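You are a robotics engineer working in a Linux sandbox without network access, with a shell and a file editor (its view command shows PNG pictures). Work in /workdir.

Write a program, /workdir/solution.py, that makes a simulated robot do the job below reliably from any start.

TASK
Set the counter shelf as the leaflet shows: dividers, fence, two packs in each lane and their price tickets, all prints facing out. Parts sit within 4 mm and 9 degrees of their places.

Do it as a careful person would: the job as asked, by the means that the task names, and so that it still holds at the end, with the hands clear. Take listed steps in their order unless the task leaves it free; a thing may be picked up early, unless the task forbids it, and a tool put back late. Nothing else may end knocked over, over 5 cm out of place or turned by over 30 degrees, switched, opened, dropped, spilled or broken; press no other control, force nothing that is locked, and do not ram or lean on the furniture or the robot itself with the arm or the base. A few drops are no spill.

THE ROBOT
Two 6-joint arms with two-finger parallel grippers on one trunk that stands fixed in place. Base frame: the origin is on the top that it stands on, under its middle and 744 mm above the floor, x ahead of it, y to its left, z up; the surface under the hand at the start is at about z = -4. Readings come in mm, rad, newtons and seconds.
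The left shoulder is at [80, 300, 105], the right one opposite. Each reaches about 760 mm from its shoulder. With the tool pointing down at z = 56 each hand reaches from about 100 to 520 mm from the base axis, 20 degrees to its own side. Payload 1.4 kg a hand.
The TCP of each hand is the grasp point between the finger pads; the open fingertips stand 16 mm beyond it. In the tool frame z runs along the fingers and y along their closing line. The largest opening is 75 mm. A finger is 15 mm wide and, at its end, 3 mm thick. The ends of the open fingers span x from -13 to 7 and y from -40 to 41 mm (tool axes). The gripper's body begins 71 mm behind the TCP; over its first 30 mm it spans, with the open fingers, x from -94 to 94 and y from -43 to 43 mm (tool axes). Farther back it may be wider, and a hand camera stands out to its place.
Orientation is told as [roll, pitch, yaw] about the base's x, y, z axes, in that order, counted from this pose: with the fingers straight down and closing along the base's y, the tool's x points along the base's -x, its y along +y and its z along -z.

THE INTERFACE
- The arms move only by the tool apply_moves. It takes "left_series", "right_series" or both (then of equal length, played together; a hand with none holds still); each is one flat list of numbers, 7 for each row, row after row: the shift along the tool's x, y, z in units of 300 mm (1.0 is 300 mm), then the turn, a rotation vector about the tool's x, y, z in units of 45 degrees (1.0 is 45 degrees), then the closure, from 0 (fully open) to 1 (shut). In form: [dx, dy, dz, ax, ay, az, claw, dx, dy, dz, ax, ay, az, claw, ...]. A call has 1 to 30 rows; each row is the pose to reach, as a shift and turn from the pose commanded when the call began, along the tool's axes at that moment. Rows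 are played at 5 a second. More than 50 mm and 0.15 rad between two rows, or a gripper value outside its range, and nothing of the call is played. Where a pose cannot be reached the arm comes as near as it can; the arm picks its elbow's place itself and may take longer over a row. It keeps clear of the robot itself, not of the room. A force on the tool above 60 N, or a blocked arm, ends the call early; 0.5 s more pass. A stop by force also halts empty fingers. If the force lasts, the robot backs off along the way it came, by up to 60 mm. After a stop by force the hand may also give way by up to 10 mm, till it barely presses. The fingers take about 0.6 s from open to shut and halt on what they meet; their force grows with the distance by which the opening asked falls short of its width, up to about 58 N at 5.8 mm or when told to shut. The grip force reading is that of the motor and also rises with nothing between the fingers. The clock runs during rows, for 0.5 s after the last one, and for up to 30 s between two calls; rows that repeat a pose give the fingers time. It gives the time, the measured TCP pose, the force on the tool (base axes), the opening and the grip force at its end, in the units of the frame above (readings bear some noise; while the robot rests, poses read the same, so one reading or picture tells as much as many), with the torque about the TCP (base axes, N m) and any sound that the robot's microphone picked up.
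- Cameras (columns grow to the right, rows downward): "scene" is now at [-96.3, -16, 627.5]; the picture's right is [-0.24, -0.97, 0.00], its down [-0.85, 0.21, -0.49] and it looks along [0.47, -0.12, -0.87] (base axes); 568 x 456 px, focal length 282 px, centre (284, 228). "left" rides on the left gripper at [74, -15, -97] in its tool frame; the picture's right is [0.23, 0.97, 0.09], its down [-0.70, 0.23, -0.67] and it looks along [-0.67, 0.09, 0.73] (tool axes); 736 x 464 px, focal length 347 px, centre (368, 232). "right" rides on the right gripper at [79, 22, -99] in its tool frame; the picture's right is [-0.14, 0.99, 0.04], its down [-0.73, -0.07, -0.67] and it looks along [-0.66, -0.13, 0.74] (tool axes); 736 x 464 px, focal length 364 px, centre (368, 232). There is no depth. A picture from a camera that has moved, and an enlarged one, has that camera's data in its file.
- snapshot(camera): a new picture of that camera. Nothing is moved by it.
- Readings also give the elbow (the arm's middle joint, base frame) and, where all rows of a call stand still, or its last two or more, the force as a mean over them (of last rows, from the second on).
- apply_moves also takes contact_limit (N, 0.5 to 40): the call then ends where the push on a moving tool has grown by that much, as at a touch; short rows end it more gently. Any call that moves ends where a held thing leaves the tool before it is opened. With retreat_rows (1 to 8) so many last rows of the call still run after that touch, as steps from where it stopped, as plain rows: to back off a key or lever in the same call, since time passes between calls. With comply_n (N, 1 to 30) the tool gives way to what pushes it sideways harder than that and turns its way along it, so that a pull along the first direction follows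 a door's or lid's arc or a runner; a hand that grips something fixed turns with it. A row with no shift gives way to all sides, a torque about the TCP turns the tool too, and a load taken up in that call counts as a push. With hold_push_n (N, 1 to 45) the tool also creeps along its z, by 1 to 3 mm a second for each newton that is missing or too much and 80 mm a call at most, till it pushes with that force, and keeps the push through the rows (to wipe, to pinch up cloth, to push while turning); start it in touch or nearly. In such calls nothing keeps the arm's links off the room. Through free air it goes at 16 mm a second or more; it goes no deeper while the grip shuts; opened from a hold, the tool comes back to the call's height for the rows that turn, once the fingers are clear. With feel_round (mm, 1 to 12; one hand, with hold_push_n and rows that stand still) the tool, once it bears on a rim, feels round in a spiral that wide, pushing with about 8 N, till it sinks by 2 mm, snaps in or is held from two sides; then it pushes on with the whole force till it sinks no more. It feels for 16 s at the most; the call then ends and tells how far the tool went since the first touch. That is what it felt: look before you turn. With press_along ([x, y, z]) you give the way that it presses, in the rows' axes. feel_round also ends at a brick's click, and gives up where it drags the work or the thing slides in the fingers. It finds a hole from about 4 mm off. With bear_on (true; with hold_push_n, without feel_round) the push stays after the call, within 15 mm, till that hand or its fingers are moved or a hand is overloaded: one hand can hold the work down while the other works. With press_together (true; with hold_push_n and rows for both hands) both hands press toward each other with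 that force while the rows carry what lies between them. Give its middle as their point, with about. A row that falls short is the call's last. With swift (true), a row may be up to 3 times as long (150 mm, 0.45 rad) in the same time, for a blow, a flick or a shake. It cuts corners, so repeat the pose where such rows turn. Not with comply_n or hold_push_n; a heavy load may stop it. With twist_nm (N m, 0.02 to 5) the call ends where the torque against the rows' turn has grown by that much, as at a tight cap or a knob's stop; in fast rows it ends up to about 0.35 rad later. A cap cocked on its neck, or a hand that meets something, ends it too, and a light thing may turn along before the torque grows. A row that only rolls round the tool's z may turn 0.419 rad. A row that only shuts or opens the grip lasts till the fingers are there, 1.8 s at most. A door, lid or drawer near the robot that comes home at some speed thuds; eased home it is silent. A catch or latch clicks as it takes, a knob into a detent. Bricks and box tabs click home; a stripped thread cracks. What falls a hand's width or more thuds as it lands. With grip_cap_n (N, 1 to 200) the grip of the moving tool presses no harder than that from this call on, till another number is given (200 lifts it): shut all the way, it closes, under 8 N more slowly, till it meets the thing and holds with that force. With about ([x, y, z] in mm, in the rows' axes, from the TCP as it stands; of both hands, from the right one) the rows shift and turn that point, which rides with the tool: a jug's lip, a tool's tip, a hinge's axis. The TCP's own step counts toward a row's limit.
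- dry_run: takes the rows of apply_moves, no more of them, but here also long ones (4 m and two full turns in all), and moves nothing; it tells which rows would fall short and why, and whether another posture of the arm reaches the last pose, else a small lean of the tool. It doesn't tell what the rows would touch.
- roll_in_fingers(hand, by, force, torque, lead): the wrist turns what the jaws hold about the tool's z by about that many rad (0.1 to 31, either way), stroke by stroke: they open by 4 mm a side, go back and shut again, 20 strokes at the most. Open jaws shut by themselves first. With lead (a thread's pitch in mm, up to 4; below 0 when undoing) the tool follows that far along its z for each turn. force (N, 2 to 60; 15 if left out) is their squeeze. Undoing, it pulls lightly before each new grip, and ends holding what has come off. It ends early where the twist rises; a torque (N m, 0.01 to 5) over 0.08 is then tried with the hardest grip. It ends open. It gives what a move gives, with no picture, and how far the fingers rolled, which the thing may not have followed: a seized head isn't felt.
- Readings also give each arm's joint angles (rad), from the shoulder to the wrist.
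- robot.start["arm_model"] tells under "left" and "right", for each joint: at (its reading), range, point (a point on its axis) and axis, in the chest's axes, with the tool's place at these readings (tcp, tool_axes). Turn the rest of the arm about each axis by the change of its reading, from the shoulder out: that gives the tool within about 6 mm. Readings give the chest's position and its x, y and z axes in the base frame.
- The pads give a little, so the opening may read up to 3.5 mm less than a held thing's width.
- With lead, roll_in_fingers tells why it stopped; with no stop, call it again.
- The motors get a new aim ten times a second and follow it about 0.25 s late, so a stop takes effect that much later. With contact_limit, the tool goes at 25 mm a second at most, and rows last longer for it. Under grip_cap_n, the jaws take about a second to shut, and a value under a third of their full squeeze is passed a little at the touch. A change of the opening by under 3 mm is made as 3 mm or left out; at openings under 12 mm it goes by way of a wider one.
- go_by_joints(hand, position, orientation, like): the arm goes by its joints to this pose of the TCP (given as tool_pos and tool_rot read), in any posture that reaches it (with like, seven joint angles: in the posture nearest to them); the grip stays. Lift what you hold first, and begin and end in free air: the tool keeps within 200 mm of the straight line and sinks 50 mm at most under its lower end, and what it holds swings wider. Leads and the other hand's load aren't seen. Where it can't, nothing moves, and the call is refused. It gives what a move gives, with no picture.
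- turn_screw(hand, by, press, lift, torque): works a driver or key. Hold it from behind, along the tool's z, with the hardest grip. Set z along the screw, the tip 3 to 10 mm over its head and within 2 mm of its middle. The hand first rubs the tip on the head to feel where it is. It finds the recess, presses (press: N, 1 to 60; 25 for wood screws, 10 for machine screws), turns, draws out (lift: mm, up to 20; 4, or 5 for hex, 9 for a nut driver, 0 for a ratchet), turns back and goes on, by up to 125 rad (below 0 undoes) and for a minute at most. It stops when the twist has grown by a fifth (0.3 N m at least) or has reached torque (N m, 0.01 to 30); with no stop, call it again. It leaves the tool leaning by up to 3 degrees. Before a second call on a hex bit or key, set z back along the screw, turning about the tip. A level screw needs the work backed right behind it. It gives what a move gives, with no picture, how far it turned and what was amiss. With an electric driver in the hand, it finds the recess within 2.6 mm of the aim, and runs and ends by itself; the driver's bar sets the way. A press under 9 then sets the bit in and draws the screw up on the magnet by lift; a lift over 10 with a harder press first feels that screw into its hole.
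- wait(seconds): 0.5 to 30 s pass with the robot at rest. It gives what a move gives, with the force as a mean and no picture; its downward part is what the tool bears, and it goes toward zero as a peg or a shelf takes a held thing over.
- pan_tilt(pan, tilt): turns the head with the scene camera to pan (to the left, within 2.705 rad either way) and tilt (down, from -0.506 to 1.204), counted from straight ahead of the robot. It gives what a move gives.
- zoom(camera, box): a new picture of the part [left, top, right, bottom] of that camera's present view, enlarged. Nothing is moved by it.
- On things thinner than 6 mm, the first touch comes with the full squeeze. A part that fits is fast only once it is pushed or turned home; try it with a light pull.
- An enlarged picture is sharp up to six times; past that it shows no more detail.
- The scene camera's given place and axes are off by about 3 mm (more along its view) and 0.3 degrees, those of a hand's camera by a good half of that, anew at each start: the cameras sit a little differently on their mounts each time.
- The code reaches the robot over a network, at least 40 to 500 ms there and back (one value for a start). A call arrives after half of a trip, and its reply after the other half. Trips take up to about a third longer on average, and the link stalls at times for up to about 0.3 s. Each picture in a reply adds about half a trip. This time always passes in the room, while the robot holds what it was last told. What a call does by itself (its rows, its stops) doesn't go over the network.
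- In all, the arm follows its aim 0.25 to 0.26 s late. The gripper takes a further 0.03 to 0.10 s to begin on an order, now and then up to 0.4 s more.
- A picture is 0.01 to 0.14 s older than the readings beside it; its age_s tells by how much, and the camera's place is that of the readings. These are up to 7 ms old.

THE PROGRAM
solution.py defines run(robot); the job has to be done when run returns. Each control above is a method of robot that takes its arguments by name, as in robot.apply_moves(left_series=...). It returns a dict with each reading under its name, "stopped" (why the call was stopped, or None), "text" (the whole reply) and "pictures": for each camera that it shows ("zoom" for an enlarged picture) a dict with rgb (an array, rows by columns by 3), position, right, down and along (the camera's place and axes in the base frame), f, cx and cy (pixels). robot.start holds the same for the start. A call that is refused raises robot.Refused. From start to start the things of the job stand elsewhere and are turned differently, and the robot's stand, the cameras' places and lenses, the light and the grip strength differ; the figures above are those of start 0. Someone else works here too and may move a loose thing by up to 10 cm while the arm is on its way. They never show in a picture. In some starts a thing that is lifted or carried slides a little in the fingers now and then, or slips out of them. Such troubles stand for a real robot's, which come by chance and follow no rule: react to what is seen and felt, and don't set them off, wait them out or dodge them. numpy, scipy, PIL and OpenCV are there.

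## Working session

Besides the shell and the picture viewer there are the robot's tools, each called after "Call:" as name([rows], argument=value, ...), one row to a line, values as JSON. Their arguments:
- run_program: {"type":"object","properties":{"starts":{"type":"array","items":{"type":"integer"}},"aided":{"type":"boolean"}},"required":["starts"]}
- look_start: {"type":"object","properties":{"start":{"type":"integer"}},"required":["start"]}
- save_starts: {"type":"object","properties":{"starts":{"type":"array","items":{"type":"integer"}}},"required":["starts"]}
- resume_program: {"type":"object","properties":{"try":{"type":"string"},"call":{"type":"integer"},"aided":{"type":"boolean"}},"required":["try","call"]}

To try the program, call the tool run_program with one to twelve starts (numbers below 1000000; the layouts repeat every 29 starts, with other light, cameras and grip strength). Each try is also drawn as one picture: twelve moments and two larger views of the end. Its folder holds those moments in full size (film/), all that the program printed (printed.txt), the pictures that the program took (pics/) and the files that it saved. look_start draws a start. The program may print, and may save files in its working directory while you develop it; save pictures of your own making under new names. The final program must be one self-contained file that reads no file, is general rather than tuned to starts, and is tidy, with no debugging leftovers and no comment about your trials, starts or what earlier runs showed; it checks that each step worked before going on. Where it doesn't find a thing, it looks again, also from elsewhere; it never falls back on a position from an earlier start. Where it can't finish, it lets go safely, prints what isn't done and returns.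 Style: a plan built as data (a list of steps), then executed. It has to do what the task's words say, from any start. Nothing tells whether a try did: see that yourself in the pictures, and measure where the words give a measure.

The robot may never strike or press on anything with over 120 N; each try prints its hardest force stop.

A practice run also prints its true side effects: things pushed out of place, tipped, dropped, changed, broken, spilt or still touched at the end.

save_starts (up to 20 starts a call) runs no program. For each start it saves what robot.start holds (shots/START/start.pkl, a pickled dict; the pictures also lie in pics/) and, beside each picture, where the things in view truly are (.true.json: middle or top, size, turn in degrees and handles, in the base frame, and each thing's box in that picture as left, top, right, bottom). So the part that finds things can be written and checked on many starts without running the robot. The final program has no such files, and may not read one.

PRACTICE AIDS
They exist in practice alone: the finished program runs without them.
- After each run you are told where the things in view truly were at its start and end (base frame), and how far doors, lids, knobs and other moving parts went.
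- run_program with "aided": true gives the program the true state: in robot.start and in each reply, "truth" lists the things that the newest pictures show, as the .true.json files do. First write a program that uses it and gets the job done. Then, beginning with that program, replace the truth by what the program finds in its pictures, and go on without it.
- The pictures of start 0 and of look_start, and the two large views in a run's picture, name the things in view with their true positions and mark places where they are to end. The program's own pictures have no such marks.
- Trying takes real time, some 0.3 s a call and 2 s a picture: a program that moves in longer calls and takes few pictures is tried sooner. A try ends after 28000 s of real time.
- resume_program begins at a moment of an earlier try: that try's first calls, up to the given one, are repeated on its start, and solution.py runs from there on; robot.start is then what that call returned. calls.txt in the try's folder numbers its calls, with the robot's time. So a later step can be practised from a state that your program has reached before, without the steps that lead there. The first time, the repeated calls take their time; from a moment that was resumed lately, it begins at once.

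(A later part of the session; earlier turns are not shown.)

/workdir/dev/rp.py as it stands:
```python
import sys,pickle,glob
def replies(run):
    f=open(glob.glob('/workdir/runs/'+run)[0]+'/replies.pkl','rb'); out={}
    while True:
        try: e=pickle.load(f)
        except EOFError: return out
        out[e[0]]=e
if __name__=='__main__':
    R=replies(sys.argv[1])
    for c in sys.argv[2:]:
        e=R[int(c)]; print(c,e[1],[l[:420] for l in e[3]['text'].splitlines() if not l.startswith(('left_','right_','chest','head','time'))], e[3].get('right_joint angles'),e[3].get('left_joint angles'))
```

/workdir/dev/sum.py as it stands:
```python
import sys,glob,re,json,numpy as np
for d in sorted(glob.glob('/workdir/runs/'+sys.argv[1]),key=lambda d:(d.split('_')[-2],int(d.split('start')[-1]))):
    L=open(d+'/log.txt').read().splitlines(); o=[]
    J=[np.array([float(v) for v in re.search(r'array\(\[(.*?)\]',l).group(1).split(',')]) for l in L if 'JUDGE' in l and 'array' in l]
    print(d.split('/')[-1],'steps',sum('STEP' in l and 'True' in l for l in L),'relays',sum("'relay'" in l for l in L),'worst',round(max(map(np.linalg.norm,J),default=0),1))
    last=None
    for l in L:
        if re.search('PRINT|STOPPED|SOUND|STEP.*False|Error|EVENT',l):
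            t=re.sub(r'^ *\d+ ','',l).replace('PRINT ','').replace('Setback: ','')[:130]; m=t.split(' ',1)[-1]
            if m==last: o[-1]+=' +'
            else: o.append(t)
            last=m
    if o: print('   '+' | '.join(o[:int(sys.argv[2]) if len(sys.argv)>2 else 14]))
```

Call:
run_program(starts=[32,49,51,52,61,57,58,59,60,62,63,64], aided=true)

```text
start 32: the program ran to its end; ended at 1493 s after 1714 calls; force stops 0; side effects: none; picture: runs/042_start32/film.png
truly, at the start (base frame, mm): counter shelf middle [290.0, -272.0, 58.0], turned -99.0 degrees; shelf divider middle [223.0, -5.0, 22.0], turned -93.0 degrees; shelf divider middle [221.0, -46.0, 22.0], turned -93.0 degrees; shelf divider middle [216.0, -76.0, 22.0], turned -96.0 degrees; front fence middle [174.0, -299.0, 15.0], turned -93.0 degrees; tape pack middle [439.0, -139.0, 32.0], turned 68.0 degrees; tape pack middle [203.0, 47.0, 32.0], turned -157.0 degrees; red price ticket middle [175.0, -609.0, 15.0], turned -101.0 degrees; crayon box middle [412.0, -364.0, 40.0], turned -149.0 degrees; crayon box middle [85.0, -577.0, 40.0], turned 87.0 degrees; yellow price ticket middle [196.0, -608.0, 15.0], turned -103.0 degrees; chalk box middle [355.0, -541.0, 36.0], turned -159.0 degrees; chalk box middle [368.0, -46.0, 36.0], turned 149.0 degrees; blue price ticket middle [218.0, -520.0, 15.0], turned -93.0 degrees; glue stick pack middle [245.0, -676.0, 38.0], turned 44.0 degrees; glue stick pack middle [35.0, -489.0, 38.0], turned 102.0 degrees
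truly, at the end (base frame, mm): counter shelf middle [290.0, -272.0, 58.0], turned -99.0 degrees; shelf divider middle [302.0, -345.0, 32.0], turned -99.0 degrees; shelf divider middle [324.0, -206.0, 32.0], turned -99.0 degrees; shelf divider middle [313.0, -276.0, 32.0], turned -99.0 degrees; front fence middle [260.0, -267.0, 26.0], turned 81.0 degrees; tape pack middle [307.0, -167.0, 49.0], turned -99.0 degrees; tape pack middle [349.0, -175.0, 49.0], turned -99.0 degrees; red price ticket middle [246.0, -158.0, 26.0], turned -99.0 degrees; crayon box middle [296.0, -238.0, 57.0], turned -99.0 degrees; crayon box middle [339.0, -244.0, 57.0], turned -99.0 degrees; yellow price ticket middle [235.0, -227.0, 26.0], turned -99.0 degrees; chalk box middle [328.0, -315.0, 53.0], turned -99.0 degrees; chalk box middle [285.0, -307.0, 53.0], turned -99.0 degrees; blue price ticket middle [224.0, -297.0, 26.0], turned -99.0 degrees; glue stick pack middle [274.0, -376.0, 55.0], turned -99.0 degrees; glue stick pack middle [317.0, -384.0, 55.0], turned -99.0 degrees
cpu 153 calls 1710
judge 15 ['orange ticket None']

start 49: the program ran to its end; ended at 1253 s after 1329 calls; force stops 0; side effects: none; picture: runs/042_start49/film.png
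truly, at the start (base frame, mm): counter shelf middle [347.0, 1.0, 61.0], turned -71.0 degrees; shelf divider middle [245.0, 255.0, 26.0], turned -93.0 degrees; shelf divider middle [243.0, 215.0, 26.0], turned -83.0 degrees; shelf divider middle [236.0, 174.0, 26.0], turned -88.0 degrees; front fence middle [228.0, -53.0, 20.0], turned -85.0 degrees; tape pack middle [478.0, 271.0, 36.0], turned -53.0 degrees; tape pack middle [85.0, 128.0, 36.0], turned 14.0 degrees; red price ticket middle [308.0, -347.0, 20.0], turned -85.0 degrees; crayon box middle [458.0, -340.0, 44.0], turned 58.0 degrees; crayon box middle [333.0, 274.0, 44.0], turned 137.0 degrees; yellow price ticket middle [301.0, -268.0, 20.0], turned 95.0 degrees; chalk box middle [140.0, -19.0, 40.0], turned 13.0 degrees; chalk box middle [374.0, -266.0, 40.0], turned 174.0 degrees; blue price ticket middle [279.0, -347.0, 20.0], turned 97.0 degrees; glue stick pack middle [320.0, -446.0, 42.0], turned -59.0 degrees; glue stick pack middle [492.0, -15.0, 42.0], turned -68.0 degrees
truly, at the end (base frame, mm): counter shelf middle [347.0, 1.0, 61.0], turned -71.0 degrees; shelf divider middle [390.0, -55.0, 36.0], turned -71.0 degrees; shelf divider middle [367.0, 8.0, 36.0], turned -71.0 degrees; shelf divider middle [346.0, 72.0, 36.0], turned -71.0 degrees; front fence middle [320.0, -9.0, 30.0], turned -71.0 degrees; tape pack middle [316.0, 98.0, 52.0], turned -71.0 degrees; tape pack middle [355.0, 112.0, 52.0], turned -72.0 degrees; red price ticket middle [258.0, 79.0, 30.0], turned -71.0 degrees; crayon box middle [336.0, 33.0, 60.0], turned -72.0 degrees; crayon box middle [378.0, 47.0, 60.0], turned -72.0 degrees; yellow price ticket middle [280.0, 15.0, 30.0], turned -71.0 degrees;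 chalk box middle [398.0, -18.0, 56.0], turned -71.0 degrees; chalk box middle [359.0, -30.0, 56.0], turned -71.0 degrees; blue price ticket middle [302.0, -50.0, 30.0], turned -71.0 degrees; glue stick pack middle [420.0, -80.0, 58.0], turned -71.0 degrees; glue stick pack middle [379.0, -95.0, 58.0], turned -71.0 degrees
cpu 122 calls 1325
judge 15 ['orange ticket None']

start 51: the program ran to its end; ended at 2559 s after 2074 calls; force stops 0; side effects: lane tape broken; picture: runs/042_start51/film.png
truly, at the start (base frame, mm): counter shelf middle [293.0, 113.0, 56.0], turned -95.0 degrees; shelf divider middle [265.0, 386.0, 22.0], turned -99.0 degrees; shelf divider middle [257.0, 351.0, 22.0], turned -96.0 degrees; shelf divider middle [244.0, 312.0, 22.0], turned -90.0 degrees; front fence middle [192.0, 78.0, 17.0], turned -94.0 degrees; tape pack middle [496.0, 366.0, 32.0], turned 70.0 degrees; tape pack middle [233.0, 490.0, 32.0], turned 162.0 degrees; red price ticket middle [229.0, -136.0, 17.0], turned 86.0 degrees; crayon box middle [407.0, 275.0, 39.0], turned -147.0 degrees; crayon box middle [508.0, -256.0, 39.0], turned 96.0 degrees; yellow price ticket middle [197.0, -208.0, 17.0], turned 92.0 degrees; chalk box middle [386.0, -275.0, 36.0], turned -25.0 degrees; chalk box middle [70.0, -144.0, 36.0], turned 159.0 degrees; blue price ticket middle [175.0, -141.0, 17.0], turned 86.0 degrees; glue stick pack middle [408.0, 155.0, 38.0], turned -23.0 degrees; glue stick pack middle [414.0, 60.0, 38.0], turned 112.0 degrees
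truly, at the end (base frame, mm): counter shelf middle [293.0, 113.0, 56.0], turned -95.0 degrees; shelf divider middle [319.0, 176.0, 32.0], turned -95.0 degrees; shelf divider middle [315.0, 111.0, 32.0], turned -94.0 degrees; shelf divider middle [310.0, 47.0, 32.0], turned -94.0 degrees; front fence middle [266.0, 115.0, 26.0], turned -94.0 degrees; tape pack middle [303.0, 210.0, 47.0], turned -94.0 degrees; tape pack middle [341.0, 206.0, 47.0], turned -95.0 degrees; red price ticket middle [245.0, 214.0, 26.0], turned -94.0 degrees; crayon box middle [297.0, 146.0, 55.0], turned -94.0 degrees; crayon box middle [337.0, 143.0, 55.0], turned -94.0 degrees; yellow price ticket middle [240.0, 149.0, 26.0], turned -94.0 degrees; chalk box middle [291.0, 81.0, 51.0], turned -95.0 degrees; chalk box middle [333.0, 80.0, 51.0], turned -96.0 degrees; blue price ticket middle [235.0, 85.0, 26.0], turned -94.0 degrees; glue stick pack middle [328.0, 13.0, 53.0], turned -94.0 degrees; glue stick pack middle [286.0, 15.0, 53.0], turned -95.0 degrees
cpu 268 calls 2070
judge 15 ['orange ticket None']

start 52: the program ran to its end; ended at 1826 s after 1570 calls; force stops 0; side effects: none; picture: runs/042_start52/film.png
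truly, at the start (base frame, mm): counter shelf middle [314.0, -103.0, 56.0], turned -83.0 degrees; shelf divider middle [273.0, 237.0, 21.0], turned -108.0 degrees; shelf divider middle [236.0, 203.0, 21.0], turned -95.0 degrees; shelf divider middle [255.0, 163.0, 21.0], turned -88.0 degrees; front fence middle [198.0, -56.0, 15.0], turned -96.0 degrees; tape pack middle [233.0, -474.0, 31.0], turned 171.0 degrees; tape pack middle [552.0, 246.0, 31.0], turned -144.0 degrees; red price ticket middle [219.0, -368.0, 15.0], turned -96.0 degrees; crayon box middle [119.0, -24.0, 39.0], turned -112.0 degrees; crayon box middle [0.0, -161.0, 39.0], turned -141.0 degrees; yellow price ticket middle [211.0, -291.0, 15.0], turned -98.0 degrees; chalk box middle [442.0, -171.0, 35.0], turned -153.0 degrees; chalk box middle [357.0, -364.0, 35.0], turned 85.0 degrees; blue price ticket middle [179.0, -283.0, 15.0], turned -96.0 degrees; glue stick pack middle [365.0, 170.0, 37.0], turned -42.0 degrees; glue stick pack middle [441.0, 149.0, 37.0], turned 53.0 degrees
truly, at the end (base frame, mm): counter shelf middle [314.0, -103.0, 56.0], turned -83.0 degrees; shelf divider middle [344.0, -168.0, 31.0], turned -83.0 degrees; shelf divider middle [336.0, -100.0, 31.0], turned -84.0 degrees; shelf divider middle [328.0, -32.0, 31.0], turned -83.0 degrees; front fence middle [286.0, -106.0, 25.0], turned -83.0 degrees; tape pack middle [346.0, 4.0, 47.0], turned -83.0 degrees; tape pack middle [301.0, -2.0, 47.0], turned -83.0 degrees; red price ticket middle [243.0, -8.0, 25.0], turned -83.0 degrees; crayon box middle [353.0, -64.0, 55.0], turned -83.0 degrees; crayon box middle [310.0, -68.0, 55.0], turned -83.0 degrees; yellow price ticket middle [252.0, -76.0, 25.0],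 turned -83.0 degrees; chalk box middle [320.0, -137.0, 51.0], turned -83.0 degrees; chalk box middle [362.0, -132.0, 51.0], turned -84.0 degrees; blue price ticket middle [260.0, -144.0, 25.0], turned -83.0 degrees; glue stick pack middle [371.0, -198.0, 53.0], turned -83.0 degrees; glue stick pack middle [327.0, -204.0, 53.0], turned -84.0 degrees
cpu 143 calls 1566
judge 15 ['orange ticket None']

start 61: the program ran to its end; ended at 1615 s after 1711 calls; force stops 0; side effects: none; picture: runs/042_start61/film.png
truly, at the start (base frame, mm): counter shelf middle [290.0, -272.0, 58.0], turned -99.0 degrees; shelf divider middle [223.0, -5.0, 22.0], turned -93.0 degrees; shelf divider middle [221.0, -46.0, 22.0], turned -93.0 degrees; shelf divider middle [216.0, -76.0, 22.0], turned -96.0 degrees; front fence middle [174.0, -299.0, 15.0], turned -93.0 degrees; tape pack middle [439.0, -139.0, 32.0], turned 68.0 degrees; tape pack middle [203.0, 47.0, 32.0], turned -157.0 degrees; red price ticket middle [175.0, -609.0, 15.0], turned -101.0 degrees; crayon box middle [412.0, -364.0, 40.0], turned -149.0 degrees; crayon box middle [85.0, -577.0, 40.0], turned 87.0 degrees; yellow price ticket middle [196.0, -608.0, 15.0], turned -103.0 degrees; chalk box middle [355.0, -541.0, 36.0], turned -159.0 degrees; chalk box middle [368.0, -46.0, 36.0], turned 149.0 degrees; blue price ticket middle [218.0, -520.0, 15.0], turned -93.0 degrees; glue stick pack middle [245.0, -676.0, 38.0], turned 44.0 degrees; glue stick pack middle [35.0, -489.0, 38.0], turned 102.0 degrees
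truly, at the end (base frame, mm): counter shelf middle [290.0, -272.0, 58.0], turned -99.0 degrees; shelf divider middle [302.0, -346.0, 32.0], turned -99.0 degrees; shelf divider middle [324.0, -206.0, 32.0], turned -99.0 degrees; shelf divider middle [312.0, -276.0, 32.0], turned -99.0 degrees; front fence middle [261.0, -268.0, 26.0], turned -99.0 degrees; tape pack middle [305.0, -168.0, 49.0], turned -99.0 degrees; tape pack middle [350.0, -174.0, 49.0], turned -99.0 degrees; red price ticket middle [246.0, -159.0, 26.0], turned -99.0 degrees; crayon box middle [296.0, -237.0, 57.0], turned -99.0 degrees; crayon box middle [341.0, -245.0, 57.0], turned -100.0 degrees; yellow price ticket middle [235.0, -227.0, 26.0], turned -99.0 degrees; chalk box middle [329.0, -315.0, 53.0], turned -99.0 degrees; chalk box middle [284.0, -308.0, 53.0], turned -98.0 degrees; blue price ticket middle [224.0, -298.0, 26.0], turned -99.0 degrees; glue stick pack middle [275.0, -377.0, 55.0], turned -100.0 degrees; glue stick pack middle [319.0, -383.0, 55.0], turned -99.0 degrees
cpu 142 calls 1707
judge 15 ['orange ticket None']

start 57: the program ran to its end; ended at 2814 s after 2677 calls; force stops 0; side effects: none; picture: runs/042_start57/film.png
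truly, at the start (base frame, mm): counter shelf middle [396.0, -120.0, 56.0], turned -177.0 degrees; shelf divider middle [241.0, 239.0, 22.0], turned -76.0 degrees; shelf divider middle [227.0, 207.0, 22.0], turned -82.0 degrees; shelf divider middle [214.0, 178.0, 22.0], turned -88.0 degrees; front fence middle [228.0, -51.0, 16.0], turned -82.0 degrees; tape pack middle [387.0, 107.0, 31.0], turned 65.0 degrees; tape pack middle [383.0, 292.0, 31.0], turned 108.0 degrees; red price ticket middle [293.0, -338.0, 16.0], turned 112.0 degrees; crayon box middle [294.0, 16.0, 39.0], turned 65.0 degrees; crayon box middle [617.0, -303.0, 39.0], turned 107.0 degrees; yellow price ticket middle [332.0, -337.0, 16.0], turned -83.0 degrees; chalk box middle [154.0, -70.0, 35.0], turned -26.0 degrees; chalk box middle [362.0, 197.0, 35.0], turned -26.0 degrees; blue price ticket middle [322.0, -267.0, 16.0], turned -82.0 degrees; glue stick pack middle [495.0, -256.0, 37.0], turned 36.0 degrees; glue stick pack middle [167.0, -238.0, 37.0], turned -71.0 degrees
truly, at the end (base frame, mm): counter shelf middle [396.0, -121.0, 56.0], turned -177.0 degrees; shelf divider middle [330.0, -147.0, 31.0], turned -177.0 degrees; shelf divider middle [464.0, -140.0, 31.0], turned -177.0 degrees; shelf divider middle [397.0, -144.0, 31.0], turned -177.0 degrees; front fence middle [394.0, -93.0, 25.0], turned -177.0 degrees; tape pack middle [498.0, -116.0, 47.0], turned -176.0 degrees; tape pack middle [498.0, -159.0, 47.0], turned -177.0 degrees; red price ticket middle [493.0, -58.0, 25.0], turned -177.0 degrees; crayon box middle [431.0, -162.0, 55.0], turned -177.0 degrees; crayon box middle [432.0, -121.0, 55.0], turned -178.0 degrees; yellow price ticket middle [426.0, -61.0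, 25.0], turned -178.0 degrees; chalk box middle [366.0, -166.0, 51.0], turned -176.0 degrees; chalk box middle [362.0, -124.0, 51.0], turned -177.0 degrees; blue price ticket middle [359.0, -65.0, 25.0], turned -177.0 degrees; glue stick pack middle [298.0, -168.0, 53.0], turned -176.0 degrees; glue stick pack middle [295.0, -128.0, 53.0], turned -178.0 degrees
cpu 221 calls 2673
judge 15 ['orange ticket None']

start 58: the program ran to its end; ended at 1665 s after 1982 calls; force stops 0; side effects: none; picture: runs/042_start58/film.png
truly, at the start (base frame, mm): counter shelf middle [297.0, -155.0, 56.0], turned 176.0 degrees; shelf divider middle [192.0, 202.0, 23.0], turned -93.0 degrees; shelf divider middle [203.0, 166.0, 23.0], turned -94.0 degrees; shelf divider middle [196.0, 133.0, 23.0], turned -89.0 degrees; front fence middle [140.0, -96.0, 17.0], turned -94.0 degrees; tape pack middle [251.0, -270.0, 33.0], turned 116.0 degrees; tape pack middle [66.0, 111.0, 33.0], turned 29.0 degrees; crayon box middle [-25.0, -228.0, 40.0], turned 33.0 degrees; crayon box middle [410.0, -415.0, 40.0], turned 101.0 degrees; yellow price ticket middle [147.0, -311.0, 17.0], turned -98.0 degrees; chalk box middle [231.0, 269.0, 36.0], turned -44.0 degrees; chalk box middle [66.0, -142.0, 36.0], turned 41.0 degrees; glue stick pack middle [293.0, 123.0, 38.0], turned 116.0 degrees; glue stick pack middle [198.0, -506.0, 38.0], turned 161.0 degrees; orange price ticket middle [176.0, -322.0, 17.0], turned 86.0 degrees; tester sign middle [433.0, 383.0, 53.0], turned -94.0 degrees
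truly, at the end (base frame, mm): counter shelf middle [297.0, -156.0, 56.0], turned 176.0 degrees; shelf divider middle [360.0, -181.0, 33.0], turned 176.0 degrees; shelf divider middle [231.0, -173.0, 33.0], turned 176.0 degrees; shelf divider middle [295.0, -176.0, 33.0], turned 176.0 degrees; front fence middle [299.0, -129.0, 27.0], turned 176.0 degrees; tape pack middle [390.0, -203.0, 48.0], turned 176.0 degrees; tape pack middle [392.0, -162.0, 48.0], turned 176.0 degrees; red price ticket middle [397.0, -106.0, 27.0], turned 176.0 degrees; crayon box middle [329.0, -158.0, 55.0], turned 175.0 degrees; crayon box middle [326.0, -199.0, 55.0], turned 176.0 degrees; yellow price ticket middle [333.0, -102.0, 27.0], turned 176.0 degrees; chalk box middle [262.0, -194.0, 51.0], turned 176.0 degrees; chalk box middle [265.0, -154.0, 51.0], turned 176.0 degrees; blue price ticket middle [268.0, -98.0, 27.0], turned 176.0 degrees; glue stick pack middle [202.0, -149.0, 53.0], turned 177.0 degrees; glue stick pack middle [198.0, -190.0, 53.0], turned 176.0 degrees
cpu 161 calls 1978
judge 15 ['orange ticket None']

start 59: the program ran to its end; ended at 1852 s after 2095 calls; force stops 0; side effects: none; picture: runs/042_start59/film.png
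truly, at the start (base frame, mm): counter shelf middle [345.0, -63.0, 66.0], turned 129.0 degrees; shelf divider middle [191.0, 231.0, 30.0], turned -84.0 degrees; shelf divider middle [205.0, 202.0, 30.0], turned -87.0 degrees; shelf divider middle [202.0, 162.0, 30.0], turned -91.0 degrees; front fence middle [189.0, -67.0, 24.0], turned -84.0 degrees; tape pack middle [243.0, -467.0, 40.0], turned -40.0 degrees; tape pack middle [346.0, -390.0, 40.0], turned 125.0 degrees; red price ticket middle [267.0, -279.0, 24.0], turned 96.0 degrees; crayon box middle [260.0, 356.0, 48.0], turned -76.0 degrees; crayon box middle [393.0, 164.0, 48.0], turned -61.0 degrees; yellow price ticket middle [229.0, -277.0, 24.0], turned -70.0 degrees; chalk box middle [456.0, -416.0, 44.0], turned 70.0 degrees; chalk box middle [295.0, 192.0, 44.0], turned 162.0 degrees; blue price ticket middle [256.0, -372.0, 24.0], turned 98.0 degrees; glue stick pack middle [410.0, 266.0, 46.0], turned 112.0 degrees; glue stick pack middle [484.0, -248.0, 46.0], turned -80.0 degrees
truly, at the end (base frame, mm): counter shelf middle [345.0, -63.0, 66.0], turned 129.0 degrees; shelf divider middle [286.0, -22.0, 40.0], turned 129.0 degrees; shelf divider middle [329.0, -77.0, 40.0], turned 129.0 degrees; shelf divider middle [372.0, -132.0, 40.0], turned 129.0 degrees; front fence middle [369.0, -46.0, 34.0], turned -51.0 degrees; tape pack middle [410.0, -145.0, 56.0], turned 129.0 degrees; tape pack middle [377.0, -173.0, 56.0], turned 129.0 degrees; red price ticket middle [459.0, -106.0, 34.0], turned 129.0 degrees; crayon box middle [368.0, -91.0, 65.0], turned 129.0 degrees; crayon box middle [333.0, -119.0, 65.0], turned 129.0 degrees; yellow price ticket middle [415.0, -52.0, 34.0],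 turned 129.0 degrees; chalk box middle [322.0, -37.0, 61.0], turned 129.0 degrees; chalk box middle [289.0, -65.0, 61.0], turned 129.0 degrees; blue price ticket middle [371.0, 3.0, 34.0], turned 129.0 degrees; glue stick pack middle [245.0, -10.0, 63.0], turned 129.0 degrees; glue stick pack middle [279.0, 17.0, 63.0], turned 130.0 degrees
cpu 148 calls 2091
judge 15 ['orange ticket None']

start 60: the program ran to its end; ended at 1564 s after 1262 calls; force stops 0; side effects: none; picture: runs/042_start60/film.png
truly, at the start (base frame, mm): counter shelf middle [367.0, -149.0, 52.0], turned 103.0 degrees; shelf divider middle [238.0, 159.0, 19.0], turned -79.0 degrees; shelf divider middle [229.0, 131.0, 19.0], turned -72.0 degrees; shelf divider middle [239.0, 82.0, 19.0], turned -79.0 degrees; front fence middle [246.0, -138.0, 14.0], turned -79.0 degrees; tape pack middle [405.0, -384.0, 29.0], turned -163.0 degrees; tape pack middle [293.0, 209.0, 29.0], turned -30.0 degrees; red price ticket middle [296.0, -363.0, 14.0], turned -79.0 degrees; crayon box middle [488.0, -96.0, 36.0], turned -179.0 degrees; crayon box middle [332.0, 301.0, 36.0], turned -20.0 degrees; yellow price ticket middle [339.0, -347.0, 14.0], turned 101.0 degrees; chalk box middle [218.0, -375.0, 32.0], turned 5.0 degrees; chalk box middle [231.0, 280.0, 32.0], turned 151.0 degrees; blue price ticket middle [355.0, -425.0, 14.0], turned 100.0 degrees; glue stick pack middle [492.0, -179.0, 34.0], turned -136.0 degrees; glue stick pack middle [225.0, -500.0, 34.0], turned -133.0 degrees
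truly, at the end (base frame, mm): counter shelf middle [366.0, -149.0, 52.0], turned 103.0 degrees; shelf divider middle [332.0, -92.0, 29.0], turned -76.0 degrees; front fence middle [392.0, -142.0, 23.0], turned 103.0 degrees; tape pack middle [349.0, -252.0, 44.0], turned 104.0 degrees; tape pack middle [388.0, -242.0, 44.0], turned 103.0 degrees; red price ticket middle [443.0, -230.0, 23.0], turned 103.0 degrees; crayon box middle [333.0, -189.0, 51.0], turned 105.0 degrees; crayon box middle [373.0, -179.0, 51.0], turned 104.0 degrees; yellow price ticket middle [428.0, -167.0, 23.0], turned 103.0 degrees; chalk box middle [318.0, -128.0, 47.0], turned 104.0 degrees; chalk box middle [359.0, -118.0, 47.0], turned 104.0 degrees; blue price ticket middle [413.0, -104.0, 23.0], turned 104.0 degrees; glue stick pack middle [304.0, -66.0, 49.0], turned 104.0 degrees; glue stick pack middle [344.0, -55.0, 49.0], turned 104.0 degrees; orange price ticket middle [398.0, -43.0, 23.0], turned 103.0 degrees
cpu 141 calls 1258
judge 14 ['divider ([127.2, 0.2, 1.4], 1.0, 0)', 'divider ([63.2, 0.2, 1.4], 1.0, 0)']

start 62: the program ran to its end; ended at 2648 s after 1802 calls; force stops 0; side effects: lane ticket is still touched; picture: runs/042_start62/film.png
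truly, at the start (base frame, mm): counter shelf middle [329.0, 58.0, 68.0], turned 88.0 degrees; shelf divider middle [244.0, 391.0, 30.0], turned -87.0 degrees; shelf divider middle [243.0, 346.0, 30.0], turned -93.0 degrees; shelf divider middle [233.0, 309.0, 30.0], turned -85.0 degrees; front fence middle [197.0, 83.0, 24.0], turned -93.0 degrees; tape pack middle [420.0, 305.0, 41.0], turned 124.0 degrees; tape pack middle [155.0, 464.0, 41.0], turned 147.0 degrees; red price ticket middle [248.0, -215.0, 24.0], turned -90.0 degrees; crayon box middle [433.0, -117.0, 50.0], turned 124.0 degrees; crayon box middle [348.0, -212.0, 50.0], turned -14.0 degrees; yellow price ticket middle [242.0, -137.0, 24.0], turned -93.0 degrees; chalk box middle [337.0, 316.0, 45.0], turned -97.0 degrees; chalk box middle [459.0, 168.0, 45.0], turned 29.0 degrees; blue price ticket middle [186.0, -220.0, 24.0], turned 87.0 degrees; glue stick pack middle [136.0, -59.0, 48.0], turned 86.0 degrees; glue stick pack middle [220.0, -66.0, 48.0], turned -8.0 degrees
truly, at the end (base frame, mm): counter shelf middle [328.0, 58.0, 68.0], turned 87.0 degrees; shelf divider middle [300.0, -14.0, 41.0], turned -93.0 degrees; shelf divider middle [304.0, 59.0, 41.0], turned -92.0 degrees; shelf divider middle [307.0, 132.0, 41.0], turned -92.0 degrees; front fence middle [359.0, 57.0, 35.0], turned -92.0 degrees; tape pack middle [322.0, -51.0, 58.0], turned 88.0 degrees; tape pack middle [274.0, -49.0, 58.0], turned 87.0 degrees; red price ticket middle [389.0, -57.0, 81.0], turned 88.0 degrees; crayon box middle [279.0, 25.0, 67.0], turned 87.0 degrees; crayon box middle [326.0, 22.0, 67.0], turned 88.0 degrees; yellow price ticket middle [242.0, -137.0, 24.0], turned -93.0 degrees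; chalk box middle [328.0, 95.0, 63.0], turned 87.0 degrees; chalk box middle [282.0, 96.0, 63.0], turned 87.0 degrees; glue stick pack middle [286.0, 170.0, 65.0], turned 87.0 degrees; glue stick pack middle [333.0, 167.0, 65.0], turned 88.0 degrees; leaflet middle [607.0, 43.0, 140.0], turned -94.0 degrees
cpu 222 calls 1799
judge 12 ['red ticket ([-1.6, -3.2, 47.3], 1.0, 3)', 'yellow ticket ([-162.6, 139.4, -9.7], -180.0, 0)']

start 63: the program ran to its end; ended at 1786 s after 1781 calls; force stops 0; side effects: none; picture: runs/042_start63/film.png
truly, at the start (base frame, mm): counter shelf middle [372.0, 165.0, 58.0], turned -89.0 degrees; shelf divider middle [286.0, 426.0, 23.0], turned -95.0 degrees; shelf divider middle [252.0, 388.0, 23.0], turned -89.0 degrees; shelf divider middle [257.0, 352.0, 23.0], turned -82.0 degrees; front fence middle [225.0, 125.0, 17.0], turned -93.0 degrees; tape pack middle [329.0, -282.0, 33.0], turned 137.0 degrees; tape pack middle [107.0, -5.0, 33.0], turned -57.0 degrees; red price ticket middle [268.0, -98.0, 17.0], turned -93.0 degrees; crayon box middle [169.0, 406.0, 41.0], turned 61.0 degrees; crayon box middle [515.0, -240.0, 41.0], turned -140.0 degrees; yellow price ticket middle [254.0, -186.0, 17.0], turned -87.0 degrees; chalk box middle [173.0, 229.0, 37.0], turned -3.0 degrees; chalk box middle [491.0, 68.0, 37.0], turned -170.0 degrees; blue price ticket middle [232.0, -93.0, 17.0], turned -100.0 degrees; glue stick pack middle [403.0, 512.0, 39.0], turned -1.0 degrees; glue stick pack middle [482.0, -161.0, 39.0], turned 156.0 degrees
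truly, at the end (base frame, mm): counter shelf middle [372.0, 165.0, 58.0], turned -89.0 degrees; shelf divider middle [394.0, 165.0, 33.0], turned -89.0 degrees; shelf divider middle [393.0, 232.0, 33.0], turned -89.0 degrees; shelf divider middle [395.0, 98.0, 33.0], turned -89.0 degrees; front fence middle [344.0, 164.0, 27.0], turned -89.0 degrees; tape pack middle [412.0, 266.0, 49.0], turned -90.0 degrees; tape pack middle [372.0, 265.0, 49.0], turned -88.0 degrees; red price ticket middle [312.0, 265.0, 27.0], turned -89.0 degrees; crayon box middle [414.0, 200.0, 57.0], turned -89.0 degrees; crayon box middle [372.0, 197.0, 57.0], turned -89.0 degrees; yellow price ticket middle [313.0, 198.0, 27.0], turned -89.0 degrees; chalk box middle [415.0, 133.0, 53.0], turned -89.0 degrees; chalk box middle [372.0, 131.0, 53.0], turned -88.0 degrees; blue price ticket middle [314.0, 130.0, 27.0], turned -89.0 degrees; glue stick pack middle [416.0, 64.0, 55.0], turned -89.0 degrees; glue stick pack middle [376.0, 64.0, 55.0], turned -90.0 degrees
cpu 133 calls 1777
judge 15 ['orange ticket None']

start 64: the program ran to its end; ended at 1877 s after 1934 calls; force stops 0; side effects: none; picture: runs/042_start64/film.png
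truly, at the start (base frame, mm): counter shelf middle [301.0, -35.0, 63.0], turned -97.0 degrees; shelf divider middle [250.0, 266.0, 28.0], turned -97.0 degrees; shelf divider middle [232.0, 240.0, 28.0], turned -86.0 degrees; shelf divider middle [249.0, 184.0, 28.0], turned -97.0 degrees; front fence middle [181.0, -24.0, 22.0], turned -97.0 degrees; tape pack middle [3.0, -126.0, 38.0], turned -103.0 degrees; tape pack middle [332.0, -415.0, 38.0], turned 94.0 degrees; red price ticket middle [174.0, -324.0, 22.0], turned 77.0 degrees; crayon box middle [502.0, 265.0, 46.0], turned 57.0 degrees; crayon box middle [417.0, -41.0, 46.0], turned 92.0 degrees; yellow price ticket middle [175.0, -237.0, 22.0], turned -103.0 degrees; chalk box middle [380.0, 265.0, 42.0], turned -121.0 degrees; chalk box middle [355.0, 152.0, 42.0], turned 150.0 degrees; blue price ticket middle [201.0, -328.0, 22.0], turned 83.0 degrees; glue stick pack middle [412.0, -162.0, 44.0], turned -140.0 degrees; glue stick pack middle [313.0, -256.0, 44.0], turned -128.0 degrees
truly, at the end (base frame, mm): counter shelf middle [301.0, -35.0, 63.0], turned -97.0 degrees; shelf divider middle [313.0, -105.0, 38.0], turned 83.0 degrees; shelf divider middle [324.0, -37.0, 38.0], turned -97.0 degrees; shelf divider middle [331.0, 31.0, 38.0], turned -97.0 degrees; front fence middle [272.0, -31.0, 32.0], turned -97.0 degrees; tape pack middle [316.0, 67.0, 54.0], turned -97.0 degrees; tape pack middle [357.0, 63.0, 54.0], turned -97.0 degrees; red price ticket middle [254.0, 75.0, 32.0], turned -97.0 degrees; crayon box middle [349.0, -6.0, 62.0], turned -97.0 degrees; crayon box middle [305.0, -1.0, 62.0], turned -98.0 degrees; yellow price ticket middle [246.0, 7.0, 32.0], turned -97.0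 degrees; chalk box middle [340.0, -75.0, 58.0], turned -97.0 degrees; chalk box middle [298.0, -70.0, 58.0], turned -97.0 degrees; blue price ticket middle [238.0, -61.0, 32.0], turned -97.0 degrees; glue stick pack middle [288.0, -138.0, 60.0], turned -98.0 degrees; glue stick pack middle [330.0, -142.0, 60.0], turned -97.0 degrees
cpu 141 calls 1930
judge 15 ['orange ticket None']
```

```bash
cd /workdir; python dev/sum.py '042_*' 24; python dev/grips.py '042_*' | cut -c1-420; python dev/give.py '042_*'
```

```text
042_start32 steps 16 relays 5 worst 2.5
   c1047 STOPPED stopped in row 18 (right hand): the held thing left the tool; the commanded pose is now the measured one | c1047 the right arm: stopped in row 18 (right hand): the held thing left the tool; the commanded pose is now the measured one. | c1047 The red pack has slipped out of the fingers. | c1710 The shelf is set as the leaflet shows.
042_start49 steps 16 relays 1 worst 2.1
   c1325 The shelf is set as the leaflet shows.
042_start51 steps 16 relays 10 worst 3.4
   c668 SOUND heard: crack | c903 something holds the left arm back. + + + + + + + + + | c966 STEP pack orange False | c983 something holds the left arm back. + + + + | c1020 STEP pack yellow False | c1034 something holds the left arm back. + + + + | c1079 STEP pack orange False | c1091 something holds the left arm back. + + + + + + + | c1331 STEP pack orange False | c2070 The shelf is set as the leaflet shows.
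042_start52 steps 16 relays 4 worst 2.0
   c1566 The shelf is set as the leaflet shows.
042_start57 steps 18 relays 4 worst 2.9
   c227 the hand's camera doesn't find the shelf. | c1405 the blue pack doesn't go into its place. + + + + | c1652 STEP pack blue False | c2449 something holds the right arm back. | c2451 the right arm: it fell short. | c2459 something holds the right arm back. | c2490 the blue pack didn't stay where it was put. | c2673 The shelf is set as the leaflet shows.
042_start58 steps 16 relays 7 worst 2.1
   c1539 no way is found to bring the yellow ticket to its place. + + + + | c1571 STEP ticket yellow False | c1888 the right arm: it fell short. | c1978 The shelf is set as the leaflet shows.
042_start59 steps 16 relays 3 worst 2.5
   c2091 The shelf is set as the leaflet shows.
042_start60 steps 16 relays 4 worst 127.2
   c1258 The shelf is set as the leaflet shows.
042_start61 steps 16 relays 5 worst 2.4
   c1707 The shelf is set as the leaflet shows.
042_start62 steps 12 relays 3 worst 374.3
   c296 the divider doesn't go into its place. + + + + | c598 STEP divider None False | c700 the divider doesn't go into its place. + + | c1626 the orange pack didn't stay where it was put. | c1726 STOPPED stopped in row 1 (right hand): the held thing left the tool; the commanded pose is now the measured one | c1726 the right arm: stopped in row 1 (right hand): the held thing left the tool; the commanded pose is now the measured one. | c1726 The yellow pack has slipped out of the fingers.
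042_start63 steps 16 relays 5 worst 1.9
   c1777 The shelf is set as the leaflet shows.
042_start64 steps 16 relays 4 worst 2.3
   c1930 The shelf is set as the leaflet shows.
042_start32 [54.0, 40.0] rWl 1.6/9>1.6/9 bWr 0.0/16>0.0/16 oWr 1.6/9>1.6/9 yWr 1.0/10>1.0/11 rnr 1.4/7>1.4/7 rWr 1.8/7>1.9/7 bnr 0.7/15>0.7/14 bWr 0.0/16>0.0/15 onr 2.6/6>2.6/6 oWr 1.8/10>1.8/10 yWr 1.0/12>1.0/12
042_start49 [52.0, 38.0] rWr 2.1/9>2.1/8 bWr 0.1/11>0.1/11 oWr 1.7/8>1.7/8 yWl 1.3/10>1.3/10 rWl 2.1/8>2.1/8 bWr 0.5/15>0.5/15 oWr 1.7/8>1.7/8 yWr 1.3/10>1.3/10 yWl 0.9/9>0.9/9
042_start51 [50.0, 36.0] rnl 3.5/6>3.5/6! rWl 1.2/6>1.2/6 bWl 0.4/13>0.6/12 onl 0.3/7>0.5/6 oWl 1.6/10>1.6/9 yWr 1.2/14>1.2/14 yWl 1.0/11>1.1/12 onl 0.5/8>0.5/8 rnl 0.6/8>0.6/8 rWl 1.6/9>1.6/9 bWr 0.6/11>0.6/11 oWl 2.5/7>2.5/7 yWl 1.1/11>1.1/11 oWl 1.4/8>1.4/8 oWl 1.6/10>1.7/6
042_start52 [52.0, 38.0] rWr 2.2/8>2.2/8 bnr 0.0/12>0.0/12 bWr -0.1/12>-0.1/12 oWr 0.7/5>0.7/5 yWr 1.1/12>1.1/12 rWl 1.8/7>1.8/7 bnr 0.0/12>0.0/12 bWr -0.1/12>-0.1/12 oWl 1.5/9>1.5/10 oWr 1.1/5>1.1/5 ynr 0.8/13>0.8/12 yWr 1.1/12>1.1/12
042_start57 [51.0, 37.0] rnl 1.4/6>1.4/6 rWr 1.0/10>1.0/10 bWl -0.1/16>-0.1/16 oWr 1.7/7>1.7/6 yWr 0.6/12>0.6/12 rnl 1.4/10>1.4/10 rWr 1.0/9>1.0/9 bWr -0.1/12>-0.1/12 oWr 1.0/9>1.0/9 yWr 0.6/12>0.6/12 bWr -0.1/14>-0.1/15 bnr -0.4/12>-0.4/12 bWr -0.1/12>-0.1/12 bWr -0.1/12>-0.1/12 bWr -0.1/11>-0.1/11 bWr -0.1/16>-0.1/16 bWr -0.1/10>-0.1/10
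042_start58 [49.0, 36.0] rnr 1.4/9>1.4/9 rWr 1.6/10>1.6/9 bWl 0.4/13>0.4/12 oWr 1.6/10>1.6/10 yWr 1.0/12>1.0/12 rnr 1.1/6>1.1/6 rWr 1.3/7>1.3/7 bnr 0.5/16>0.5/16 bWr 0.4/13>0.4/12 oWl 2.0/9>2.0/9 yWr 0.7/8>0.7/8 yWr 1.3/13>1.3/13
042_start59 [54.0, 39.0] rWr 1.0/8>1.0/8 bWl 0.7/12>0.7/12 oWl 0.7/5>0.7/5 yWl 1.2/16>1.2/16 yWr 1.0/12>1.0/12 rWr 1.2/10>1.2/11 bWr 0.7/12>0.7/12 onr 0.4/7>0.4/7 oWl 1.2/11>1.2/11 yWl 1.0/13>1.0/13 yWr 1.0/12>1.0/12
042_start60 [49.0, 36.0] rWr 0.7/8>0.7/8 bWr 0.4/8>0.4/8 oWr 0.7/12>0.7/12 yWr 0.4/8>0.4/8 rWl 0.7/13>0.7/11 rWr 0.4/5>0.4/5 bnl 0.3/12>0.3/12 bWr 0.4/12>0.4/12 onr 0.7/9>0.7/9 oWr 0.7/11>0.7/11 yWl 0.4/12>0.4/12 yWr 0.4/14>0.4/14
042_start61 [54.0, 40.0] rWl 1.5/7>1.5/7 bWr 0.0/16>0.0/16 oWr 1.8/8>1.8/8 yWr 1.2/11>1.2/11 rnr 2.8/6>2.8/7 rWr 2.1/6>2.1/6 bnr 0.7/16>0.7/14 bWr 0.0/15>0.0/15 onr 1.6/7>1.6/7 oWr 1.5/8>1.5/8 yWr 1.2/11>1.2/11
042_start62 [56.0, 41.0] rWl 1.1/10>1.1/10 bWl 0.2/15>0.2/16 oWl 0.8/8>0.8/8 yWr 0.5/8>0.5/8 rWl 0.8/8>0.8/8 bnl 0.2/9>0.2/9 bWl 0.2/17>0.2/16 onl 1.1/12>1.1/12 oWl 1.1/10>1.1/11 ynr 0.5/10>0.5/10 yWr 0.8/13>14.9/7 yWr 0.8/14>0.8/15
042_start63 [51.0, 38.0] rWr 1.2/9>1.2/9 rWl 1.2/10>1.2/9 bWr -0.2/12>-0.2/11 oWl 1.5/8>1.5/8 yWl 0.8/14>0.8/13 yWl 0.8/11>0.8/11 rWl 1.2/8>1.2/8 bnl 0.7/12>0.7/13 bWl -0.2/15>-0.2/16 oWr 0.8/10>0.8/10 oWl 0.8/10>0.8/10 ynr 1.4/13>1.4/14 yWl 0.8/12>0.8/12
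042_start64 [53.0, 38.0] rWr 2.1/11>2.1/11 bWl 0.4/11>0.4/11 oWr 1.9/10>1.9/11 ynl 0.4/15>0.4/14 yWl 1.3/12>1.3/12 rWr 2.1/12>2.1/11 bWl 0.4/11>0.4/11 oWr 1.5/8>1.5/8 ynr 0.4/14>0.4/14 yWr 1.3/11>1.3/11
-2 0 27 held mean [ 0.6  1.  -0.7] sd [3.  4.6 3.1] | after [0.5 0.6 0.7] [2.6 3.5 4.4] support 0.81
0 0.5 16 held mean [ 0.4  0.2 -0.2] sd [0.4 0.6 0.6] | after [ 0.2 -0.1 -0.2] [0.4 0.5 0.2] support 0.84
0.5 1 30 held mean [0.2 0.4 0. ] sd [0.7 0.8 0.5] | after [ 0.1  0.4 -0.2] [0.6 0.7 0.2] support 0.83
1 1.5 19 held mean [-0.1  0.2 -0.3] sd [0.5 1.2 0.9] | after [ 0.1  0.1 -0.2] [0.4 1.3 0.3] support 0.81
1.5 2.5 9 held mean [ 0.2 -0.1  0. ] sd [0.4 1.  0.4] | after [ 0.1 -0.2 -0.1] [0.6 0.7 0.1] support 0.76
```

```bash
cd /workdir && cat dev/lg.sh; dev/lg.sh 042_start51 655 672 | cut -c1-200; echo ...; dev/lg.sh 042_start51 880 925 | cut -c1-200; python dev/rp.py 042_start51 666 667 668 903
```

```text
#!/bin/bash
# lg.sh run c0 c1 [pattern]
awk -v a=$2 -v b=$3 '{n=substr($2,2)+0} n>=a&&n<=b' /workdir/runs/$1/log.txt | grep -E "${4:-.}" | sed -E 's/ +/ /g; s/\[ /[/g' | cut -c1-170
 481 c655 MOVE red pack ('left', 'relay', 3.5, [230.0, 496.0], [400.0, 432.0], 'z', [0.0, 0.0, -1.0], 'y', [0.0, -1.0, 0.0])
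 491 c658 locate l True s0.86/469 [-0.8 -0.7 -1. -0. 0.2 0.1]
 493 c659 open 54.1 54.3 0.1
 493 c660 locate l True s0.73/469 [-0.2 -0.6 -0.4 0. 0.2 -0.1]
 493 c660 refit red pack True #81 s0.85/201 [-0.4 -0.2 -0. 0. 0. 0.4] front 1.5 False ERR [-1.8 2.7 -0.2] t0
 497 c661 glide 5 off [-6.1 -1.5 1.2] trim [-4.6 -2.5 0.3]
 497 c662 locate l True s0.83/398 [0.7 -0. 0.3 0.1 0.1 -0.1]
 497 c662 refit red pack True #82 s0.89/201 [0.3 0. 0.3 -0. 0. 0. ] front 1.5 False ERR [-1.9 3. 0.1] t0
 500 c663 glide 2 off [-2.2 -0.8 0.1] trim [-0.2 -1.8 0. ]
 500 c664 locate l True s0.80/399 [0.3 -0.2 0. 0. -0. -0.1]
 500 c664 refit red pack True #83 s0.86/201 [0.2 -0.1 0. -0. 0. -0.2] front 1.5 False ERR [-1.8 3.2 0.2] t0
 504 c665 glide 8 off [-1.8 0. -0.3] trim [1.1 -1.5 0. ]
 504 c666 locate l True s0.80/295 [-0.8 0.4 -0. -0. 0.1 -0. ]
 504 c666 refit red pack True #84 s0.83/201 [-0.5 0.3 -0. -0. 0. 0.1] front 1.5 False ERR [-2. 2.6 0.1] t0
 506 c667 open 39.1 39.3 0.1
 506 c668 SOUND heard: crack
 508 c668 open 0 32.5 5.5
 512 c669 glide 6 off [0.3 0.4 0.5] trim [2. -1.5 1.2]
...
 866 c880 open 52.5 52.6 0.1
 867 c881 open 0 48.4 9.5
 871 c882 glide 6 off [-1.8 0.8 -2.6] trim [-0.3 -4.3 1.2]
 878 c887 locate l True s0.75/628 [0.5 1.8 0.2 -0.2 0. 0.2]
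 878 c889 locate l True s0.75/628 [0.2 0.8 0. -0.1 0. 0.1]
 878 c889 shelf l True #154 s0.74/211 [-0. 0.3 -0.1 -0. 0. 0. ]
 878 c889 part [True, True] [-0.1 0. -0. -0. 0.2 0. ]
 878 c889 hold pack [-2. 0. -1.2 -0. -0.7 0. ] foot [17.8 -7.7 76.2 0.2 0.1 0.5] ERR [-0. -0.6 0.1] t0 F [-2.0, 5.1, -3.2]
 883 c890 glide 9 off [3.6 -4.9 4.6] trim [0.6 -4.5 1.6]
 883 c892 locate l True s0.72/532 [0.3 0.7 -0.3 0.1 -0. -0. ]
 883 c892 shelf l True #155 s0.70/197 [0.1 0.5 0. 0. -0. 0. ]
 883 c892 part [True, True] [0.6 -0.1 -0.2 0. -0.1 -0. ]
 883 c892 hold pack [-1.4 -0.1 -1.4 0. -1. -0. ] foot [6.3 2.6 55.2 -0.5 -1. 0.4] ERR [0.6 0.5 0.2] t2 F [-1.7, -0.1, 1.9]
 887 c893 glide 2 off [2.4 -4.8 4.4] trim [-1.7 -1.1 0.6]
 887 c895 locate l True s0.73/530 [-0.3 -0.2 -0.2 0. 0. -0.1]
 887 c895 shelf l True #156 s0.71/196 [-0.1 -0.1 -0.2 -0. 0. 0. ]
 887 c895 part [True, True] [0.7 -0.2 -0.3 0.1 -0.2 -0. ]
 887 c895 hold pack [-1.2 -0.2 -1.5 0.1 -1.1 -0. ] foot [6.6 1.9 55.2 -0.6 -1.7 0.1] ERR [0.4 -0.2 0.2] t3 F [-2.1, 1.3, 0.8]
 891 c896 glide 2 off [2.4 -3.6 3.9] trim [-3.1 2.2 -0.3]
 891 c898 locate l True s0.73/537 [0.1 0.3 -0.5 0.1 0. -0. ]
 891 c898 shelf l True #157 s0.69/201 [-0.1 0.3 -0.1 -0. 0. 0. ]
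 891 c898 part [True, True] [0.8 -0.2 -0.4 0.1 -0.2 -0. ]
 891 c898 hold pack [-1.2 -0.2 -1.6 0.1 -1.1 -0. ] foot [6.4 2. 54.8 -0.5 -2.2 0.1] ERR [0.7 -0.1 -0.3] t3 F [-1.0, -0.3, 1.6]
 894 c899 glide 2 off [2.6 -3.1 4.6] trim [-4.5 4.6 -1. ]
 894 c901 locate l True s0.74/539 [0.5 0.1 0.6 -0. -0.1 -0. ]
 894 c901 shelf l True #158 s0.69/201 [0.4 0.1 0.3 0. -0. -0. ]
 894 c901 part [True, True] [0.8 -0.2 -0.4 0.2 -0.2 -0. ]
 894 c901 hold pack [-1.2 -0.2 -1.6 0.2 -1.1 -0. ] foot [6.5 2. 55.1 -0.4 -2.7 0.3] ERR [0.3 -0.2 -0. ] t3 F [-0.3, -2.0, 3.6]
 899 c902 glide 6 off [1.9 -1.5 12.5] trim [-5. 5. -1.]
 902 c903 glide 3 off [0.4 8.2 -5.9] trim [-5. 5. -1.]
 902 c903 PRINT Setback: something holds the left arm back.
 908 c904 glide 17 off [1.2 8.4 -9. ] trim [-5. 5. -1.]
 909 c908 locate l True s0.62/640 [-0.8 -1.1 0.3 -0.3 0. 0. ]
 909 c910 locate l True s0.63/639 [-0.5 -0.5 0.2 -0.1 0. 0. ]
 909 c910 shelf l True #159 s0.69/238 [-0.3 -0.4 -0.3 -0. 0. 0. ]
 909 c910 part [True, True] [0.7 -0. -0.6 0.2 -1.5 0. ]
 909 c910 hold pack [-0.1 0.1 -0.2 -0.1 -1.3 0.1] foot [3.3 -14.2 70.2 -0. 1. 0.7] ERR [0.6 -0.4 0.1] t1 F [2.5, -2.7, 2.6]
 915 c911 glide 7 off [0.3 9.7 -6.1] trim [-5. 5. -1.]
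 915 c911 PRINT Setback: something holds the left arm back.
 916 c915 locate l True s0.62/665 [-0.9 -0.8 0.8 0.1 -0. -0.1]
 916 c917 locate l True s0.62/664 [-0.6 -0.6 0.6 0.1 0. -0.1]
 916 c917 shelf l True #160 s0.67/248 [-0.1 0. 0. 0. 0. 0. ]
 916 c917 part [True, True] [0.8 -0.1 -0.7 0.1 -1.6 0.1]
 916 c917 hold pack [0. -0. -0. -0. -0.1 0. ] foot [7.1 -18.5 66.7 -1.7 0.1 0.5] ERR [0.6 -0.7 0.7] t2 F [-2.8, 6.0, -3.5]
 921 c918 glide 7 off [0.3 8.9 -6.8] trim [-5. 5. -1.]
 921 c918 PRINT Setback: something holds the left arm back.
 923 c922 locate l True s0.62/667 [-0.2 0. 0. -0. 0. -0.1]
 923 c924 locate l True s0.62/663 [-0.1 -0.4 0.1 0. 0. 0. ]
 923 c924 shelf l True #161 s0.67/246 [-0.1 -0.1 -0.2 -0. -0. 0. ]
 923 c924 part [True, True] [0.8 -0.1 -0.7 0.1 -1.6 0.1]
 923 c924 hold pack [0. -0. -0. -0. -0. 0.] foot [7.7 -18.3 67.2 -1.4 0.3 0.3] ERR [0.2 0.1 0.1] t2 F [-2.8, 5.0, -4.3]
 928 c925 glide 7 off [1. 8.9 -6.5] trim [-5. 5. -1.]
 928 c925 PRINT Setback: something holds the left arm back.
666 snapshot ['taken'] None None
667 apply_moves ["left joints allow a turn about the tool's z of: [1.047, -3.316]"] [0.007, -0.599, 0.0, 1.503, -0.19, 1.574, -0.009] [-0.649, 0.115, 0.0, 1.969, 1.131, 1.604, -0.995]
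668 apply_moves ["left joints allow a turn about the tool's z of: [1.047, -3.316]", 'heard: crack'] [0.007, -0.599, 0.0, 1.503, -0.19, 1.574, -0.009] [-0.649, 0.115, 0.0, 1.969, 1.131, 1.604, -0.995]
903 apply_moves ["left joints allow a turn about the tool's z of: [2.967, -1.222]"] [0.01, -0.597, 0.0, 1.492, -0.185, 1.576, -0.012] [0.869, 0.26, 0.0, 1.508, 1.103, 1.89, 0.703]
```

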